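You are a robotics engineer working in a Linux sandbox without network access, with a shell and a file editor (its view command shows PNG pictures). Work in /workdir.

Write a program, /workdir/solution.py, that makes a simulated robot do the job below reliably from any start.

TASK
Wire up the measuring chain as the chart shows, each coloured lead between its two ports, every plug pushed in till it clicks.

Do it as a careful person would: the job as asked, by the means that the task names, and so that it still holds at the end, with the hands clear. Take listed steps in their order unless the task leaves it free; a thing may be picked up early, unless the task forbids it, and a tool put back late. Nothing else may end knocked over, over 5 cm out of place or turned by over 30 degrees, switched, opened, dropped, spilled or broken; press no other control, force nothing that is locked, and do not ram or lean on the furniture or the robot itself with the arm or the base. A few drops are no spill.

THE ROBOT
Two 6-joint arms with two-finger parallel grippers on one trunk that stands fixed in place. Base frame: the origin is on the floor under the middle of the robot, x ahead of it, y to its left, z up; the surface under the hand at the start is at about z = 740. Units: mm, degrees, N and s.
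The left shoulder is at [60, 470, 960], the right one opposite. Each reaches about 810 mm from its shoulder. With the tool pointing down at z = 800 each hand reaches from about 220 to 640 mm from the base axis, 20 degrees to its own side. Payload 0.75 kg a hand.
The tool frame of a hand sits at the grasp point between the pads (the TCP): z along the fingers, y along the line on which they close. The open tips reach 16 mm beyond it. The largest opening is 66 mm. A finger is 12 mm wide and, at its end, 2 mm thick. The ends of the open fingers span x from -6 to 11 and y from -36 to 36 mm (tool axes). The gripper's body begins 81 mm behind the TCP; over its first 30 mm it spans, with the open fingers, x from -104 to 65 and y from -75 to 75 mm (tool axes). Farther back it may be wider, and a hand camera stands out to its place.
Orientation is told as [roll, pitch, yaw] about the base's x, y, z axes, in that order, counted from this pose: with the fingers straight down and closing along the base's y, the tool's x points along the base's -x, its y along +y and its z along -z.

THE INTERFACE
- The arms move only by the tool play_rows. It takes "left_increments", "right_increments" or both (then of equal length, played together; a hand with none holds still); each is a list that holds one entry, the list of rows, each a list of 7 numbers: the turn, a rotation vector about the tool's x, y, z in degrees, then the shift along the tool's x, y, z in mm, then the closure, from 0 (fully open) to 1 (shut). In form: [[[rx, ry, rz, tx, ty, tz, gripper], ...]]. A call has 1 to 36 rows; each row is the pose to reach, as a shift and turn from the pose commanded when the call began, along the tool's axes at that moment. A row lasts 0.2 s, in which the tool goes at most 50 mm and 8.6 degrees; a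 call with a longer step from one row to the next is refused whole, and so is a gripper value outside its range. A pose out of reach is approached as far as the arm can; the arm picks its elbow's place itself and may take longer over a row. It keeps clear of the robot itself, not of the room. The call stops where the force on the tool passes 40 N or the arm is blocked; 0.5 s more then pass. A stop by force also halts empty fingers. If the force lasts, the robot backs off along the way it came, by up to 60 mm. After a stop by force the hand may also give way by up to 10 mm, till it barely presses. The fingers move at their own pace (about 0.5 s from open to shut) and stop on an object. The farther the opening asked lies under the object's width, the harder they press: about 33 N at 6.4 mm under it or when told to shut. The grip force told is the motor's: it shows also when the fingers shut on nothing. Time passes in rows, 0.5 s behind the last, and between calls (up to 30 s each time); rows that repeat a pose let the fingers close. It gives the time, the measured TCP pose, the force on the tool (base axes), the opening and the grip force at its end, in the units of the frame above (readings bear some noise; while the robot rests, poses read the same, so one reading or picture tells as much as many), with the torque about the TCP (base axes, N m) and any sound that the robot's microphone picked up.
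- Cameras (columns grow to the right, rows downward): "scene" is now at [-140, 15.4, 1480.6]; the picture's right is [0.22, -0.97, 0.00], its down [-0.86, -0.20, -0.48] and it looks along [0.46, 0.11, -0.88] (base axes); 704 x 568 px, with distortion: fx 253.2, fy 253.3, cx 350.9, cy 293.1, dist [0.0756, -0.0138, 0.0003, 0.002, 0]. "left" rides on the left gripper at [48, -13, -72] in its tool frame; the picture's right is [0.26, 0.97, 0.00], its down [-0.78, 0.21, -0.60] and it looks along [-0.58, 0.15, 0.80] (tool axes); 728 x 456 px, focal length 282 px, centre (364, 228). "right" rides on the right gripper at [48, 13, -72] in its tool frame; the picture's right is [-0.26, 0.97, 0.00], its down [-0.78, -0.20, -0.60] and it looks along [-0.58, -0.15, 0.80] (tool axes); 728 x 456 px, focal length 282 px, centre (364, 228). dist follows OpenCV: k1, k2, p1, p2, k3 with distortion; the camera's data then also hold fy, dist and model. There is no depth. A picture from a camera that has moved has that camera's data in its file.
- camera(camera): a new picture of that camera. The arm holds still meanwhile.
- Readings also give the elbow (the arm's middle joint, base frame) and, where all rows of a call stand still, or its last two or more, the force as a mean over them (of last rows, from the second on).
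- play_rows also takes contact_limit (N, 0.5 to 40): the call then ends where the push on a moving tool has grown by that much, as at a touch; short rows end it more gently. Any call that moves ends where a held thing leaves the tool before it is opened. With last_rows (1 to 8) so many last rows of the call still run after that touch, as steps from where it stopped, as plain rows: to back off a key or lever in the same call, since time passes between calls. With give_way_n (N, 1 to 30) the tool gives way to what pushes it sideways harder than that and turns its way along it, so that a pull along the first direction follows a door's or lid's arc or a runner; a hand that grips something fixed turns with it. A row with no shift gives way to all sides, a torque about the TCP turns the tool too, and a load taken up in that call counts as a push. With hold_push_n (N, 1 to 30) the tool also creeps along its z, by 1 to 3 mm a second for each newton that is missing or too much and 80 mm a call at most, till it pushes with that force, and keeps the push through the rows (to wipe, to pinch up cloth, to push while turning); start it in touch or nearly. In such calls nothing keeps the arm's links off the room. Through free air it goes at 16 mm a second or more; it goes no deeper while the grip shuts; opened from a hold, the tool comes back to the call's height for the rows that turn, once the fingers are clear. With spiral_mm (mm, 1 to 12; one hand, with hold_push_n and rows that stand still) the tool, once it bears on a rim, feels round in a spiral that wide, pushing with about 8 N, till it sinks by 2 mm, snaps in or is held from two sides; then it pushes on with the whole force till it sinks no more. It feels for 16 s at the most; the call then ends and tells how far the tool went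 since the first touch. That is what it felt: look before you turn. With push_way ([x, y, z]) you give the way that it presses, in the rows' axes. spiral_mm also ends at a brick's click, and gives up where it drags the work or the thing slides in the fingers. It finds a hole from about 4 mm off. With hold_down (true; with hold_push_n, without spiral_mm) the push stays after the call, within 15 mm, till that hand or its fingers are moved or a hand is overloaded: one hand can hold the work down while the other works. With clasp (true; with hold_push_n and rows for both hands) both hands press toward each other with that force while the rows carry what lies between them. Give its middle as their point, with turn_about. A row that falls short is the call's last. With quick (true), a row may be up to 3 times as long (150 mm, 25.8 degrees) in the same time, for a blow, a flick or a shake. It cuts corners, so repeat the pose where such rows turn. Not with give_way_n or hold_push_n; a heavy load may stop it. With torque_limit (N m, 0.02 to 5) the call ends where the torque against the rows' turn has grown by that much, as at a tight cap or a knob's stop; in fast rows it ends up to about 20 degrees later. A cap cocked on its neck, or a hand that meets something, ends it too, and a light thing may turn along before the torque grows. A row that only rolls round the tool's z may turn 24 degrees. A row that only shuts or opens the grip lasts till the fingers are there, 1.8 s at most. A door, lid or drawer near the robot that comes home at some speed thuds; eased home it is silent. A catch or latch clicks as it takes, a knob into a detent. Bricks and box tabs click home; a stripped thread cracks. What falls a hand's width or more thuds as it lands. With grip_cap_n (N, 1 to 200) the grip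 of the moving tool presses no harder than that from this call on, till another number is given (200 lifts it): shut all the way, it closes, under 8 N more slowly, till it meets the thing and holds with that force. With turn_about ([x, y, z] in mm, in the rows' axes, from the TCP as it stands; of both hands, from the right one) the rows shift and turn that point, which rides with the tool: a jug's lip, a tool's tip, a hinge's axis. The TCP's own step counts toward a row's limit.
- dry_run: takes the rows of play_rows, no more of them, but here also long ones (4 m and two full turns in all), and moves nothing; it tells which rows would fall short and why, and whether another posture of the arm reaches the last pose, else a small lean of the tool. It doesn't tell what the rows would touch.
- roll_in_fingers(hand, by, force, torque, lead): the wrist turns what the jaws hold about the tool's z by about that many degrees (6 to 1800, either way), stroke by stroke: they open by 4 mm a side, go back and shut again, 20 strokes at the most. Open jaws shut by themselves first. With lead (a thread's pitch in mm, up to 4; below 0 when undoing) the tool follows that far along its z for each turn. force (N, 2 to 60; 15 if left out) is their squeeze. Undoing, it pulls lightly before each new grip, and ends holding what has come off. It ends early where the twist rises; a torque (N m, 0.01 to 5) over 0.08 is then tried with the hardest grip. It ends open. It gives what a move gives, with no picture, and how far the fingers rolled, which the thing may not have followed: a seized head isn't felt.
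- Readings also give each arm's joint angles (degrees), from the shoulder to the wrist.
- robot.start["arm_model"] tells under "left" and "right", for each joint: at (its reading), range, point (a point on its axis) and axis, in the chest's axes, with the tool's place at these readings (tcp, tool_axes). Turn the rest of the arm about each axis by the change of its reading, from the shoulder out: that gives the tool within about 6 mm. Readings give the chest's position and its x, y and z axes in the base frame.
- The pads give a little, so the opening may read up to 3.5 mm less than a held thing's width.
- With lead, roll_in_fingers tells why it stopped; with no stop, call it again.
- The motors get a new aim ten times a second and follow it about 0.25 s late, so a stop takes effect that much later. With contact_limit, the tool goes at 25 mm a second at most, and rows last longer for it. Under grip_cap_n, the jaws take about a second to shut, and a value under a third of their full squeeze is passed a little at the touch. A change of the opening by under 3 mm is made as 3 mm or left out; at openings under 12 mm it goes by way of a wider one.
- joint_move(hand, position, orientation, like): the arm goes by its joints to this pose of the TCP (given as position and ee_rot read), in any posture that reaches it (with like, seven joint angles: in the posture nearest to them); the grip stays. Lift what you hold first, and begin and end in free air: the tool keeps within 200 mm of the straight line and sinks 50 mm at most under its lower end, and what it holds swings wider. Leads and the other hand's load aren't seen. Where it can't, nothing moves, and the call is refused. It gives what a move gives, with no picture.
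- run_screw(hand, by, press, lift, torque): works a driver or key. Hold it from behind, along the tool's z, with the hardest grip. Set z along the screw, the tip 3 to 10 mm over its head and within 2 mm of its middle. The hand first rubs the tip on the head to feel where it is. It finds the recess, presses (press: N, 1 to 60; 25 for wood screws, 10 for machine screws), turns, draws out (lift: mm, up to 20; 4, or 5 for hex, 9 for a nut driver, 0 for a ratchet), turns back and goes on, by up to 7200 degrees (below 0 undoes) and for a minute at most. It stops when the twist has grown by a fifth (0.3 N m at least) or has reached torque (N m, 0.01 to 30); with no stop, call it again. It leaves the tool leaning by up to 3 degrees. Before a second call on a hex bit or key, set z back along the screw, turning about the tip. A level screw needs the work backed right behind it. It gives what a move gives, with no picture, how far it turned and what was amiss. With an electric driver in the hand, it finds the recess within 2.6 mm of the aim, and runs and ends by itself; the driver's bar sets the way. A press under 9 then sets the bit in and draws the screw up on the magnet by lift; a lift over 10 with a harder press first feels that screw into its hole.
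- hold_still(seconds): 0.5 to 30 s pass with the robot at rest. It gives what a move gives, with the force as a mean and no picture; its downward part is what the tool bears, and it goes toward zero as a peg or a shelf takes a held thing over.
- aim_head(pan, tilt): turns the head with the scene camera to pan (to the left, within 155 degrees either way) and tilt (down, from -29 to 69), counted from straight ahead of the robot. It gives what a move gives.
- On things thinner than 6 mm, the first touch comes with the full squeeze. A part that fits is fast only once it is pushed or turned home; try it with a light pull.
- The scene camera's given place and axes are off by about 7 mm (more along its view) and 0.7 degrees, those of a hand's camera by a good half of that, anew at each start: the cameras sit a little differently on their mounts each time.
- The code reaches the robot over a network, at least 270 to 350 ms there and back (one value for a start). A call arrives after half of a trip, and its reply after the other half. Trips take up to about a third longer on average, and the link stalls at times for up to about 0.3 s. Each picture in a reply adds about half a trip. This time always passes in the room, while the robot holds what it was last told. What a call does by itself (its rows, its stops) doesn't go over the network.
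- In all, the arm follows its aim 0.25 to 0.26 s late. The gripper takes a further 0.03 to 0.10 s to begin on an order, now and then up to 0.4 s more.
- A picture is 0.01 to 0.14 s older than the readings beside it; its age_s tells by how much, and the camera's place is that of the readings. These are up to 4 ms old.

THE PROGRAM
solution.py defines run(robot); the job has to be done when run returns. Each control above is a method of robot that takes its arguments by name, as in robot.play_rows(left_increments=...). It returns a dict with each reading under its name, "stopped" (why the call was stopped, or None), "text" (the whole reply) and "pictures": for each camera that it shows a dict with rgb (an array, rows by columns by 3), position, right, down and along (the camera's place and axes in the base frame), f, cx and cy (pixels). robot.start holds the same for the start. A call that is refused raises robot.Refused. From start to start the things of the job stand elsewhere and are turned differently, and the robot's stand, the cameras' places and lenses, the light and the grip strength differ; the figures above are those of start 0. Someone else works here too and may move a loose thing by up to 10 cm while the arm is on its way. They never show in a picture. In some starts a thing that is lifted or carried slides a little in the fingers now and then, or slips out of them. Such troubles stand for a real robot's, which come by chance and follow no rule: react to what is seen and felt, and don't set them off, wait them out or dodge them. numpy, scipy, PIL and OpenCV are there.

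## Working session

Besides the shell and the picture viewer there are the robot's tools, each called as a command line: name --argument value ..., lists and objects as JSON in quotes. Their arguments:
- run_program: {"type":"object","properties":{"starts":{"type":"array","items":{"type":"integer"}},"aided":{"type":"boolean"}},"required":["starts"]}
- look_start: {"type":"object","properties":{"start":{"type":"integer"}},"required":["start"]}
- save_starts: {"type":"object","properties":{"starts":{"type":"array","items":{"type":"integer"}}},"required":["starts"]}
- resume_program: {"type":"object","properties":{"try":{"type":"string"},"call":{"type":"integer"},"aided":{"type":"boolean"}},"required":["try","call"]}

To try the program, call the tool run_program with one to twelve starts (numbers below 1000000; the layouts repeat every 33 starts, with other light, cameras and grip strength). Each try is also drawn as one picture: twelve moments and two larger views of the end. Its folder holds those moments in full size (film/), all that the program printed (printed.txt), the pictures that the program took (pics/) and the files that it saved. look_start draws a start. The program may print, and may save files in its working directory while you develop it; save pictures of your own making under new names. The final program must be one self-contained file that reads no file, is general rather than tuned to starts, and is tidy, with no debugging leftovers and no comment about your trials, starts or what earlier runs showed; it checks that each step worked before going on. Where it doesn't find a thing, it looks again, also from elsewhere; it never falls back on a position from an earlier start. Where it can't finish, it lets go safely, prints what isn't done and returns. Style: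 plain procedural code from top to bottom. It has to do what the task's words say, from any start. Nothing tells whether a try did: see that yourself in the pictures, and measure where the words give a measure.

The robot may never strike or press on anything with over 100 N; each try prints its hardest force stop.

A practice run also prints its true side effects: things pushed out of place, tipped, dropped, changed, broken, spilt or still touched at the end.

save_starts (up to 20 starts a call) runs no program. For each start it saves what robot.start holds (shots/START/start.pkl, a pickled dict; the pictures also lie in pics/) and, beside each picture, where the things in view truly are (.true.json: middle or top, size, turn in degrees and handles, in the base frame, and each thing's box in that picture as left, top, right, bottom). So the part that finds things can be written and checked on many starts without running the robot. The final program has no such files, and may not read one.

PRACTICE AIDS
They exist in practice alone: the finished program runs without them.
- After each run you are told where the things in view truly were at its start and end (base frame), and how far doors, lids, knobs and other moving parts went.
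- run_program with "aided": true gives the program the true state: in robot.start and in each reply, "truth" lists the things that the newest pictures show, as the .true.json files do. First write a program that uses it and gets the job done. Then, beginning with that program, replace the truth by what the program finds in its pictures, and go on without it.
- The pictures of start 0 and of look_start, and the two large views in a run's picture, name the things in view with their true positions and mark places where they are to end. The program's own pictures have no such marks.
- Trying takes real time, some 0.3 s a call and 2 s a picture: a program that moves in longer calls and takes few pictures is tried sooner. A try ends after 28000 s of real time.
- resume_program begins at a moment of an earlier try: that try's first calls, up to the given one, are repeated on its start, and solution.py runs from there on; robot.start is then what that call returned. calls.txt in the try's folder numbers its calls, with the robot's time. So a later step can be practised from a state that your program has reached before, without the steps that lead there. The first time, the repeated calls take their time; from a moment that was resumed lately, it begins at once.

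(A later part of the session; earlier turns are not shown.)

run_program --starts '[6600,6601,6603,6608,6612,6613,6615,6617,6620,6622,6623,6630]'

```text
start 6600: the program ran to its end; ended at 1176 s after 525 calls; force stops 0; side effects: none; picture: runs/044_start6600/film.png
truly, at the start (base frame, mm): red coaxial lead middle [231.0, 223.0, 743.0]; red coaxial plug middle [236.0, 349.0, 747.0], turned 98.0 degrees; yellow coaxial lead middle [303.0, -257.0, 743.0]; yellow coaxial plug middle [247.0, -156.0, 747.0], turned 48.0 degrees; yellow coaxial plug middle [290.0, -144.0, 747.0], turned -174.0 degrees; green coaxial lead middle [397.0, 210.0, 743.0]; green coaxial plug middle [374.0, 365.0, 747.0], turned 169.0 degrees; green coaxial plug middle [418.0, 367.0, 747.0], turned 83.0 degrees; blue coaxial lead middle [267.0, -16.0, 743.0]; blue coaxial plug middle [240.0, 95.0, 747.0], turned 129.0 degrees; blue coaxial plug middle [284.0, 97.0, 747.0], turned 152.0 degrees; white coaxial lead middle [399.0, -216.0, 743.0]; white coaxial plug middle [354.0, -99.0, 747.0], turned 160.0 degrees; white coaxial plug middle [390.0, -90.0, 747.0], turned 35.0 degrees; wiring chart middle [685.0, 26.0, 898.0], turned -84.0 degrees
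truly, at the end (base frame, mm): red coaxial lead middle [316.0, 226.0, 764.0]; red coaxial plug middle [429.0, 338.0, 782.0], turned 110.0 degrees; red coaxial plug middle [430.0, 121.0, 782.0], turned -93.0 degrees; yellow coaxial lead middle [328.0, 159.0, 763.0]; yellow coaxial plug middle [429.0, 260.0, 782.0], turned 92.0 degrees; yellow coaxial plug middle [430.0, 60.0, 782.0], turned 79.0 degrees; green coaxial lead middle [340.0, 18.0, 770.0]; green coaxial plug middle [429.0, 198.0, 782.0], turned 87.0 degrees; green coaxial plug middle [430.0, -159.0, 782.0], turned 89.0 degrees; blue coaxial lead middle [328.0, -120.0, 765.0]; blue coaxial plug middle [430.0, -19.0, 782.0], turned -95.0 degrees; blue coaxial plug middle [430.0, -221.0, 782.0], turned -91.0 degrees; white coaxial lead middle [316.0, -191.0, 762.0]; white coaxial plug middle [430.0, -81.0, 782.0], turned -83.0 degrees; white coaxial plug middle [430.0, -299.0, 782.0], turned -90.0 degrees; filament spool middle [330.0, -880.0, 961.0], turned -180.0 degrees
All ten plugs have clicked home.

start 6601: the program ran to its end; ended at 1087 s after 479 calls; force stops 0; side effects: none; picture: runs/044_start6601/film.png
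truly, at the start (base frame, mm): red coaxial lead middle [239.0, 195.0, 743.0]; red coaxial plug middle [239.0, 322.0, 747.0], turned 20.0 degrees; red coaxial plug middle [283.0, 314.0, 747.0], turned 58.0 degrees; yellow coaxial lead middle [243.0, -346.0, 743.0]; yellow coaxial plug middle [240.0, -232.0, 747.0], turned 22.0 degrees; yellow coaxial plug middle [283.0, -239.0, 747.0], turned 151.0 degrees; green coaxial lead middle [375.0, 96.0, 743.0]; green coaxial plug middle [360.0, 253.0, 747.0], turned 164.0 degrees; green coaxial plug middle [404.0, 251.0, 747.0], turned 27.0 degrees; blue coaxial lead middle [243.0, -74.0, 743.0]; blue coaxial plug middle [228.0, 40.0, 747.0], turned 118.0 degrees; blue coaxial plug middle [272.0, 37.0, 747.0], turned 147.0 degrees; white coaxial lead middle [373.0, -261.0, 743.0]; white coaxial plug middle [347.0, -137.0, 747.0], turned 162.0 degrees; white coaxial plug middle [391.0, -135.0, 747.0], turned 30.0 degrees; wiring chart middle [713.0, -132.0, 898.0], turned -93.0 degrees
truly, at the end (base frame, mm): red coaxial lead middle [316.0, 130.0, 763.0]; red coaxial plug middle [430.0, 239.0, 782.0], turned -96.0 degrees; red coaxial plug middle [430.0, 21.0, 782.0], turned -87.0 degrees; yellow coaxial lead middle [327.0, 59.0, 765.0]; yellow coaxial plug middle [429.0, 160.0, 782.0], turned 92.0 degrees; yellow coaxial plug middle [430.0, -41.0, 782.0], turned 83.0 degrees; green coaxial lead middle [302.0, -82.0, 758.0]; green coaxial plug middle [430.0, 99.0, 782.0], turned -81.0 degrees; green coaxial plug middle [430.0, -259.0, 782.0], turned -90.0 degrees; blue coaxial lead middle [329.0, -222.0, 763.0]; blue coaxial plug middle [430.0, -119.0, 782.0], turned -89.0 degrees; blue coaxial plug middle [430.0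, -321.0, 782.0], turned -91.0 degrees; white coaxial lead middle [316.0, -290.0, 761.0]; white coaxial plug middle [430.0, -181.0, 782.0], turned -88.0 degrees; white coaxial plug middle [429.0, -399.0, 782.0], turned -89.0 degrees
All ten plugs have clicked home.

start 6603: the program ran to its end; ended at 1202 s after 514 calls; force stops 0; side effects: none; picture: runs/044_start6603/film.png
truly, at the start (base frame, mm): red coaxial lead middle [385.0, 224.0, 743.0]; red coaxial plug middle [363.0, 330.0, 747.0], turned 80.0 degrees; red coaxial plug middle [401.0, 352.0, 747.0], turned 52.0 degrees; yellow coaxial lead middle [298.0, -342.0, 743.0]; yellow coaxial plug middle [248.0, -240.0, 747.0], turned 46.0 degrees; yellow coaxial plug middle [290.0, -228.0, 747.0], turned 176.0 degrees; green coaxial lead middle [426.0, 82.0, 743.0]; green coaxial plug middle [410.0, 240.0, 747.0], turned 172.0 degrees; green coaxial plug middle [454.0, 238.0, 747.0], turned 30.0 degrees; blue coaxial lead middle [281.0, -94.0, 743.0]; blue coaxial plug middle [285.0, 20.0, 747.0], turned 109.0 degrees; blue coaxial plug middle [328.0, 10.0, 747.0], turned 137.0 degrees; white coaxial lead middle [433.0, -224.0, 743.0]; white coaxial plug middle [402.0, -101.0, 747.0], turned 164.0 degrees; white coaxial plug middle [446.0, -98.0, 747.0], turned 32.0 degrees
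truly, at the end (base frame, mm): red coaxial lead middle [371.0, 146.0, 761.0]; red coaxial plug middle [480.0, 238.0, 782.0], turned 87.0 degrees; red coaxial plug middle [480.0, 21.0, 782.0], turned -91.0 degrees; yellow coaxial lead middle [378.0, 60.0, 766.0]; yellow coaxial plug middle [480.0, 161.0, 782.0], turned -90.0 degrees; yellow coaxial plug middle [480.0, -41.0, 782.0], turned 86.0 degrees; green coaxial lead middle [361.0, -75.0, 768.0]; green coaxial plug middle [480.0, 99.0, 782.0], turned -87.0 degrees; green coaxial plug middle [480.0, -259.0, 782.0], turned -90.0 degrees; blue coaxial lead middle [378.0, -220.0, 766.0]; blue coaxial plug middle [479.0, -120.0, 782.0], turned 104.0 degrees; blue coaxial plug middle [479.0, -321.0, 782.0], turned -80.0 degrees; white coaxial lead middle [366.0, -290.0, 761.0]; white coaxial plug middle [480.0, -181.0, 782.0], turned -88.0 degrees; white coaxial plug middle [479.0, -399.0, 782.0], turned -89.0 degrees
All ten plugs have clicked home.

start 6608: the program ran to its end; ended at 1138 s after 503 calls; force stops 0; side effects: none; picture: runs/044_start6608/film.png
truly, at the start (base frame, mm): red coaxial lead middle [317.0, 23.0, 743.0]; red coaxial plug middle [300.0, 148.0, 747.0], turned 22.0 degrees; red coaxial plug middle [344.0, 147.0, 747.0], turned 81.0 degrees; yellow coaxial lead middle [344.0, -484.0, 743.0]; yellow coaxial plug middle [313.0, -374.0, 747.0], turned 36.0 degrees; yellow coaxial plug middle [357.0, -370.0, 747.0], turned 165.0 degrees; green coaxial lead middle [398.0, 94.0, 743.0]; green coaxial plug middle [380.0, 251.0, 747.0], turned 119.0 degrees; green coaxial plug middle [424.0, 249.0, 747.0], turned 29.0 degrees; blue coaxial lead middle [271.0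, -149.0, 744.0]; blue coaxial plug middle [322.0, -46.0, 748.0], turned 161.0 degrees; blue coaxial plug middle [357.0, -73.0, 747.0], turned 121.0 degrees; white coaxial lead middle [434.0, -297.0, 743.0]; white coaxial plug middle [404.0, -174.0, 747.0], turned 164.0 degrees; white coaxial plug middle [448.0, -171.0, 747.0], turned 32.0 degrees
truly, at the end (base frame, mm): red coaxial lead middle [366.0, 80.0, 764.0]; red coaxial plug middle [479.0, 189.0, 783.0], turned 109.0 degrees; red coaxial plug middle [479.0, -29.0, 782.0], turned 96.0 degrees; yellow coaxial lead middle [378.0, 10.0, 762.0]; yellow coaxial plug middle [480.0, 110.0, 782.0], turned 1.0 degrees; yellow coaxial plug middle [479.0, -91.0, 782.0], turned 82.0 degrees; green coaxial lead middle [351.0, -130.0, 759.0]; green coaxial plug middle [480.0, 49.0, 782.0], turned -84.0 degrees; green coaxial plug middle [480.0, -309.0, 782.0], turned 93.0 degrees; blue coaxial lead middle [378.0, -270.0, 764.0]; blue coaxial plug middle [479.0, -170.0, 782.0], turned -87.0 degrees; blue coaxial plug middle [479.0, -371.0, 782.0], turned 84.0 degrees; white coaxial lead middle [365.0, -341.0, 762.0]; white coaxial plug middle [480.0, -231.0, 782.0], turned -87.0 degrees; white coaxial plug middle [479.0, -449.0, 782.0], turned -90.0 degrees
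All ten plugs have clicked home.

start 6612: the program ran to its end; ended at 1054 s after 445 calls; force stops 0; side effects: none; picture: runs/044_start6612/film.png
truly, at the start (base frame, mm): red coaxial lead middle [323.0, 214.0, 745.0]; red coaxial plug middle [286.0, 299.0, 747.0], turned 155.0 degrees; red coaxial plug middle [326.0, 317.0, 747.0], turned 62.0 degrees; yellow coaxial lead middle [253.0, -222.0, 743.0]; yellow coaxial plug middle [275.0, -110.0, 747.0], turned 1.0 degrees; yellow coaxial plug middle [316.0, -126.0, 747.0], turned 135.0 degrees; green coaxial lead middle [412.0, 200.0, 743.0]; green coaxial plug middle [399.0, 360.0, 747.0], turned 161.0 degrees; green coaxial plug middle [442.0, 351.0, 747.0], turned 8.0 degrees; blue coaxial lead middle [306.0, 35.0, 743.0]; blue coaxial plug middle [295.0, 148.0, 748.0], turned 143.0 degrees; blue coaxial plug middle [339.0, 144.0, 748.0], turned 23.0 degrees; white coaxial lead middle [447.0, -224.0, 743.0]; white coaxial plug middle [384.0, -118.0, 747.0], turned -163.0 degrees; white coaxial plug middle [424.0, -98.0, 747.0], turned 38.0 degrees; wiring chart middle [741.0, 34.0, 898.0], turned -92.0 degrees
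truly, at the end (base frame, mm): red coaxial lead middle [377.0, 241.0, 769.0]; red coaxial plug middle [480.0, 339.0, 782.0], turned 90.0 degrees; red coaxial plug middle [480.0, 121.0, 782.0], turned -89.0 degrees; yellow coaxial lead middle [379.0, 159.0, 762.0]; yellow coaxial plug middle [480.0, 260.0, 782.0], turned 91.0 degrees; yellow coaxial plug middle [480.0, 59.0, 782.0], turned -86.0 degrees; green coaxial lead middle [351.0, 15.0, 759.0]; green coaxial plug middle [480.0, 199.0, 781.0], turned 82.0 degrees; green coaxial plug middle [479.0, -159.0, 782.0], turned -89.0 degrees; blue coaxial lead middle [377.0, -120.0, 766.0]; blue coaxial plug middle [479.0, -20.0, 782.0], turned 101.0 degrees; blue coaxial plug middle [479.0, -221.0, 782.0], turned -88.0 degrees; white coaxial lead middle [366.0, -186.0, 761.0]; white coaxial plug middle [479.0, -82.0, 782.0], turned 87.0 degrees; white coaxial plug middle [480.0, -299.0, 782.0], turned -84.0 degrees
All ten plugs have clicked home.

start 6613: the program ran to its end; ended at 1069 s after 450 calls; force stops 0; side effects: none; picture: runs/044_start6613/film.png
truly, at the start (base frame, mm): red coaxial lead middle [336.0, 160.0, 743.0]; red coaxial plug middle [351.0, 285.0, 747.0], turned 13.0 degrees; red coaxial plug middle [393.0, 273.0, 747.0], turned 51.0 degrees; yellow coaxial lead middle [321.0, -395.0, 743.0]; yellow coaxial plug middle [337.0, -282.0, 747.0], turned 4.0 degrees; yellow coaxial plug middle [378.0, -296.0, 747.0], turned 145.0 degrees; green coaxial lead middle [425.0, 54.0, 743.0]; green coaxial plug middle [466.0, 206.0, 747.0], turned 148.0 degrees; green coaxial plug middle [507.0, 189.0, 747.0], turned 17.0 degrees; blue coaxial lead middle [350.0, -97.0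, 744.0]; blue coaxial plug middle [333.0, 15.0, 747.0], turned 6.0 degrees; blue coaxial plug middle [379.0, 14.0, 748.0], turned -68.0 degrees; white coaxial lead middle [409.0, -188.0, 743.0]; white coaxial plug middle [458.0, -72.0, 747.0], turned 123.0 degrees; white coaxial plug middle [495.0, -95.0, 747.0], turned 5.0 degrees
truly, at the end (base frame, mm): red coaxial lead middle [416.0, 132.0, 762.0]; red coaxial plug middle [530.0, 240.0, 782.0], turned 88.0 degrees; red coaxial plug middle [530.0, 22.0, 782.0], turned -90.0 degrees; yellow coaxial lead middle [432.0, 39.0, 761.0]; yellow coaxial plug middle [529.0, 160.0, 782.0], turned -69.0 degrees; yellow coaxial plug middle [529.0, -41.0, 781.0], turned 83.0 degrees; green coaxial lead middle [401.0, -82.0, 759.0]; green coaxial plug middle [530.0, 99.0, 782.0], turned -61.0 degrees; green coaxial plug middle [530.0, -259.0, 782.0], turned -92.0 degrees; blue coaxial lead middle [429.0, -223.0, 762.0]; blue coaxial plug middle [530.0, -120.0, 782.0], turned -85.0 degrees; blue coaxial plug middle [530.0, -321.0, 782.0], turned -76.0 degrees; white coaxial lead middle [418.0, -297.0, 762.0]; white coaxial plug middle [530.0, -181.0, 782.0], turned -89.0 degrees; white coaxial plug middle [530.0, -399.0, 782.0], turned -88.0 degrees
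All ten plugs have clicked home.

start 6615: the program ran to its end; ended at 1322 s after 585 calls; force stops 0; side effects: none; picture: runs/044_start6615/film.png
truly, at the start (base frame, mm): red coaxial lead middle [272.0, 83.0, 743.0]; red coaxial plug middle [232.0, 203.0, 747.0], turned 32.0 degrees; red coaxial plug middle [276.0, 210.0, 747.0], turned 126.0 degrees; yellow coaxial lead middle [326.0, -347.0, 747.0]; yellow coaxial plug middle [265.0, -250.0, 748.0], turned -16.0 degrees; yellow coaxial plug middle [303.0, -235.0, 748.0], turned 3.0 degrees; green coaxial lead middle [379.0, 59.0, 743.0]; green coaxial plug middle [355.0, 216.0, 747.0], turned 163.0 degrees; green coaxial plug middle [399.0, 216.0, 747.0], turned 44.0 degrees; blue coaxial lead middle [304.0, -176.0, 743.0]; blue coaxial plug middle [287.0, -63.0, 747.0], turned 75.0 degrees; blue coaxial plug middle [331.0, -65.0, 747.0], turned 151.0 degrees; white coaxial lead middle [334.0, -321.0, 744.0]; white coaxial plug middle [362.0, -197.0, 747.0], turned -23.0 degrees; white coaxial plug middle [403.0, -215.0, 747.0], turned -14.0 degrees; wiring chart middle [695.0, -95.0, 898.0], turned -87.0 degrees
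truly, at the end (base frame, mm): red coaxial lead middle [316.0, 128.0, 763.0]; red coaxial plug middle [430.0, 239.0, 782.0], turned 103.0 degrees; red coaxial plug middle [430.0, 21.0, 782.0], turned 98.0 degrees; yellow coaxial lead middle [328.0, 59.0, 762.0]; yellow coaxial plug middle [430.0, 160.0, 782.0], turned 87.0 degrees; yellow coaxial plug middle [430.0, -41.0, 782.0], turned 82.0 degrees; green coaxial lead middle [301.0, -80.0, 762.0]; green coaxial plug middle [430.0, 99.0, 782.0], turned -84.0 degrees; green coaxial plug middle [429.0, -259.0, 783.0], turned -99.0 degrees; blue coaxial lead middle [349.0, -220.0, 773.0]; blue coaxial plug middle [430.0, -119.0, 782.0], turned 92.0 degrees; blue coaxial plug middle [429.0, -320.0, 782.0], turned 94.0 degrees; white coaxial lead middle [316.0, -291.0, 767.0]; white coaxial plug middle [430.0, -399.0, 782.0], turned 90.0 degrees; white coaxial plug middle [429.0, -182.0, 782.0], turned 91.0 degrees
All ten plugs have clicked home.

start 6617: the program ran to its end; ended at 997 s after 421 calls; force stops 0; side effects: none; picture: runs/044_start6617/film.png
truly, at the start (base frame, mm): red coaxial lead middle [457.0, 134.0, 743.0]; red coaxial plug middle [363.0, 218.0, 747.0], turned 67.0 degrees; red coaxial plug middle [397.0, 246.0, 747.0], turned 143.0 degrees; yellow coaxial lead middle [329.0, -401.0, 743.0]; yellow coaxial plug middle [316.0, -287.0, 747.0], turned 27.0 degrees; yellow coaxial plug middle [360.0, -290.0, 747.0], turned 156.0 degrees; green coaxial lead middle [502.0, 169.0, 745.0]; green coaxial plug middle [461.0, 312.0, 747.0], turned -168.0 degrees; green coaxial plug middle [501.0, 330.0, 747.0], turned -167.0 degrees; blue coaxial lead middle [377.0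, -112.0, 743.0]; blue coaxial plug middle [364.0, 1.0, 747.0], turned 118.0 degrees; blue coaxial plug middle [408.0, -2.0, 747.0], turned 146.0 degrees; white coaxial lead middle [502.0, -310.0, 743.0]; white coaxial plug middle [461.0, -191.0, 747.0], turned -178.0 degrees; white coaxial plug middle [504.0, -182.0, 747.0], turned 23.0 degrees
truly, at the end (base frame, mm): red coaxial lead middle [416.0, 129.0, 765.0]; red coaxial plug middle [530.0, 239.0, 782.0], turned -177.0 degrees; red coaxial plug middle [530.0, 21.0, 782.0], turned -96.0 degrees; yellow coaxial lead middle [429.0, 59.0, 761.0]; yellow coaxial plug middle [530.0, 160.0, 782.0], turned 40.0 degrees; yellow coaxial plug middle [530.0, -41.0, 782.0], turned -89.0 degrees; green coaxial lead middle [444.0, -79.0, 775.0]; green coaxial plug middle [530.0, 98.0, 782.0], turned 89.0 degrees; green coaxial plug middle [529.0, -259.0, 783.0], turned 76.0 degrees; blue coaxial lead middle [448.0, -213.0, 773.0]; blue coaxial plug middle [529.0, -119.0, 781.0], turned -79.0 degrees; blue coaxial plug middle [529.0, -321.0, 781.0], turned 32.0 degrees; white coaxial lead middle [486.0, -304.0, 781.0]; white coaxial plug middle [530.0, -181.0, 782.0], turned 90.0 degrees; white coaxial plug middle [529.0, -399.0, 783.0], turned -99.0 degrees
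All ten plugs have clicked home.

start 6620: the program ran to its end; ended at 1062 s after 464 calls; force stops 0; side effects: none; picture: runs/044_start6620/film.png
truly, at the start (base frame, mm): red coaxial lead middle [355.0, 231.0, 743.0]; red coaxial plug middle [316.0, 339.0, 747.0], turned 95.0 degrees; red coaxial plug middle [354.0, 361.0, 747.0], turned 52.0 degrees; yellow coaxial lead middle [311.0, -383.0, 743.0]; yellow coaxial plug middle [300.0, -270.0, 747.0], turned 26.0 degrees; yellow coaxial plug middle [344.0, -274.0, 747.0], turned 155.0 degrees; green coaxial lead middle [395.0, 86.0, 743.0]; green coaxial plug middle [400.0, 244.0, 747.0], turned 158.0 degrees; green coaxial plug middle [443.0, 237.0, 747.0], turned 32.0 degrees; blue coaxial lead middle [414.0, -169.0, 743.0]; blue coaxial plug middle [343.0, -79.0, 747.0], turned 105.0 degrees; blue coaxial plug middle [383.0, -60.0, 747.0], turned -166.0 degrees; white coaxial lead middle [468.0, -234.0, 765.0]; white coaxial plug middle [410.0, -124.0, 748.0], turned -150.0 degrees; white coaxial plug middle [444.0, -115.0, 748.0], turned -159.0 degrees
truly, at the end (base frame, mm): red coaxial lead middle [368.0, 143.0, 763.0]; red coaxial plug middle [480.0, 239.0, 783.0], turned 106.0 degrees; red coaxial plug middle [480.0, 21.0, 782.0], turned -83.0 degrees; yellow coaxial lead middle [378.0, 60.0, 764.0]; yellow coaxial plug middle [480.0, 161.0, 782.0], turned 87.0 degrees; yellow coaxial plug middle [479.0, -41.0, 782.0], turned -84.0 degrees; green coaxial lead middle [351.0, -80.0, 758.0]; green coaxial plug middle [480.0, 99.0, 782.0], turned -90.0 degrees; green coaxial plug middle [480.0, -259.0, 782.0], turned -90.0 degrees; blue coaxial lead middle [398.0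, -246.0, 774.0]; blue coaxial plug middle [480.0, -119.0, 782.0], turned -86.0 degrees; blue coaxial plug middle [479.0, -321.0, 783.0], turned -99.0 degrees; white coaxial lead middle [366.0, -290.0, 761.0]; white coaxial plug middle [480.0, -181.0, 782.0], turned 87.0 degrees; white coaxial plug middle [479.0, -399.0, 782.0], turned -88.0 degrees
All ten plugs have clicked home.

start 6622: the program ran to its end; ended at 1092 s after 467 calls; force stops 0; side effects: none; picture: runs/044_start6622/film.png
truly, at the start (base frame, mm): red coaxial lead middle [386.0, 211.0, 743.0]; red coaxial plug middle [372.0, 316.0, 747.0], turned 76.0 degrees; red coaxial plug middle [411.0, 337.0, 747.0], turned 66.0 degrees; yellow coaxial lead middle [267.0, -434.0, 743.0]; yellow coaxial plug middle [279.0, -321.0, 747.0], turned -2.0 degrees; yellow coaxial plug middle [299.0, -328.0, 747.0], turned 167.0 degrees; green coaxial lead middle [435.0, 101.0, 743.0]; green coaxial plug middle [415.0, 258.0, 747.0], turned 174.0 degrees; green coaxial plug middle [459.0, 258.0, 747.0], turned 30.0 degrees; blue coaxial lead middle [366.0, -223.0, 746.0]; blue coaxial plug middle [294.0, -138.0, 747.0], turned -153.0 degrees; blue coaxial plug middle [332.0, -111.0, 747.0], turned -155.0 degrees; white coaxial lead middle [386.0, -281.0, 744.0]; white coaxial plug middle [405.0, -155.0, 748.0], turned -55.0 degrees; white coaxial plug middle [450.0, -171.0, 747.0], turned 143.0 degrees
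truly, at the end (base frame, mm): red coaxial lead middle [372.0, 97.0, 765.0]; red coaxial plug middle [480.0, 189.0, 783.0], turned -97.0 degrees; red coaxial plug middle [479.0, -29.0, 783.0], turned -95.0 degrees; yellow coaxial lead middle [378.0, 8.0, 762.0]; yellow coaxial plug middle [479.0, 110.0, 782.0], turned -74.0 degrees; yellow coaxial plug middle [480.0, -91.0, 782.0], turned 86.0 degrees; green coaxial lead middle [357.0, -154.0, 767.0]; green coaxial plug middle [479.0, 48.0, 782.0], turned -86.0 degrees; green coaxial plug middle [479.0, -309.0, 783.0], turned -95.0 degrees; blue coaxial lead middle [390.0, -273.0, 773.0]; blue coaxial plug middle [480.0, -170.0, 782.0], turned 91.0 degrees; blue coaxial plug middle [479.0, -370.0, 782.0], turned -98.0 degrees; white coaxial lead middle [373.0, -334.0, 776.0]; white coaxial plug middle [480.0, -231.0, 782.0], turned -85.0 degrees; white coaxial plug middle [479.0, -448.0, 782.0], turned -90.0 degrees
All ten plugs have clicked home.

start 6623: the program ran to its end; ended at 1232 s after 537 calls; force stops 0; side effects: none; picture: runs/044_start6623/film.png
truly, at the start (base frame, mm): red coaxial lead middle [282.0, 138.0, 743.0]; red coaxial plug middle [246.0, 259.0, 747.0], turned 28.0 degrees; red coaxial plug middle [290.0, 264.0, 747.0], turned 160.0 degrees; yellow coaxial lead middle [241.0, -339.0, 743.0]; yellow coaxial plug middle [258.0, -226.0, 748.0], turned 106.0 degrees; yellow coaxial plug middle [299.0, -240.0, 748.0], turned 49.0 degrees; green coaxial lead middle [309.0, 205.0, 744.0]; green coaxial plug middle [321.0, 359.0, 747.0], turned 151.0 degrees; green coaxial plug middle [364.0, 350.0, 747.0], turned 16.0 degrees; blue coaxial lead middle [276.0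, -170.0, 747.0]; blue coaxial plug middle [249.0, -82.0, 747.0], turned 154.0 degrees; blue coaxial plug middle [293.0, -81.0, 747.0], turned 37.0 degrees; white coaxial lead middle [352.0, -292.0, 743.0]; white coaxial plug middle [337.0, -166.0, 747.0], turned 167.0 degrees; white coaxial plug middle [381.0, -169.0, 747.0], turned 25.0 degrees; wiring chart middle [697.0, -29.0, 898.0], turned -81.0 degrees
truly, at the end (base frame, mm): red coaxial lead middle [316.0, 179.0, 764.0]; red coaxial plug middle [430.0, 289.0, 782.0], turned 105.0 degrees; red coaxial plug middle [430.0, 71.0, 782.0], turned 91.0 degrees; yellow coaxial lead middle [328.0, 110.0, 762.0]; yellow coaxial plug middle [430.0, 210.0, 782.0], turned 89.0 degrees; yellow coaxial plug middle [429.0, 10.0, 782.0], turned -85.0 degrees; green coaxial lead middle [303.0, -26.0, 760.0]; green coaxial plug middle [430.0, 148.0, 782.0], turned -87.0 degrees; green coaxial plug middle [430.0, -209.0, 782.0], turned -82.0 degrees; blue coaxial lead middle [340.0, -174.0, 771.0]; blue coaxial plug middle [430.0, -69.0, 782.0], turned 90.0 degrees; blue coaxial plug middle [430.0, -271.0, 782.0], turned 82.0 degrees; white coaxial lead middle [316.0, -241.0, 761.0]; white coaxial plug middle [429.0, -132.0, 782.0], turned 86.0 degrees; white coaxial plug middle [430.0, -349.0, 782.0], turned -90.0 degrees
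All ten plugs have clicked home.

start 6630: the program ran to its end; ended at 1162 s after 495 calls; force stops 0; side effects: none; picture: runs/044_start6630/film.png
truly, at the start (base frame, mm): red coaxial lead middle [300.0, 304.0, 745.0]; red coaxial plug middle [335.0, 426.0, 747.0], turned -24.0 degrees; red coaxial plug middle [372.0, 401.0, 747.0], turned 143.0 degrees; yellow coaxial lead middle [283.0, -384.0, 743.0]; yellow coaxial plug middle [248.0, -275.0, 747.0], turned 38.0 degrees; yellow coaxial plug middle [291.0, -269.0, 747.0], turned 168.0 degrees; green coaxial lead middle [333.0, 163.0, 743.0]; green coaxial plug middle [335.0, 321.0, 747.0], turned 162.0 degrees; green coaxial plug middle [378.0, 315.0, 747.0], turned 22.0 degrees; blue coaxial lead middle [243.0, -118.0, 743.0]; blue coaxial plug middle [269.0, -6.0, 747.0], turned 98.0 degrees; blue coaxial plug middle [309.0, -24.0, 747.0], turned 126.0 degrees; white coaxial lead middle [377.0, -246.0, 743.0]; white coaxial plug middle [359.0, -120.0, 747.0], turned 158.0 degrees; white coaxial plug middle [403.0, -122.0, 747.0], turned 27.0 degrees; wiring chart middle [677.0, -64.0, 898.0], turned -86.0 degrees
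truly, at the end (base frame, mm): red coaxial lead middle [317.0, 173.0, 764.0]; red coaxial plug middle [430.0, 289.0, 782.0], turned 90.0 degrees; red coaxial plug middle [430.0, 71.0, 782.0], turned 86.0 degrees; yellow coaxial lead middle [332.0, 91.0, 763.0]; yellow coaxial plug middle [429.0, 210.0, 782.0], turned 82.0 degrees; yellow coaxial plug middle [429.0, 9.0, 781.0], turned 87.0 degrees; green coaxial lead middle [303.0, -28.0, 761.0]; green coaxial plug middle [430.0, 149.0, 782.0], turned -78.0 degrees; green coaxial plug middle [430.0, -209.0, 782.0], turned -90.0 degrees; blue coaxial lead middle [328.0, -170.0, 765.0]; blue coaxial plug middle [430.0, -69.0, 782.0], turned -90.0 degrees; blue coaxial plug middle [429.0, -271.0, 782.0], turned -88.0 degrees; white coaxial lead middle [315.0, -240.0, 762.0]; white coaxial plug middle [430.0, -131.0, 782.0], turned -87.0 degrees; white coaxial plug middle [429.0, -348.0, 782.0], turned -90.0 degrees
All ten plugs have clicked home.
```

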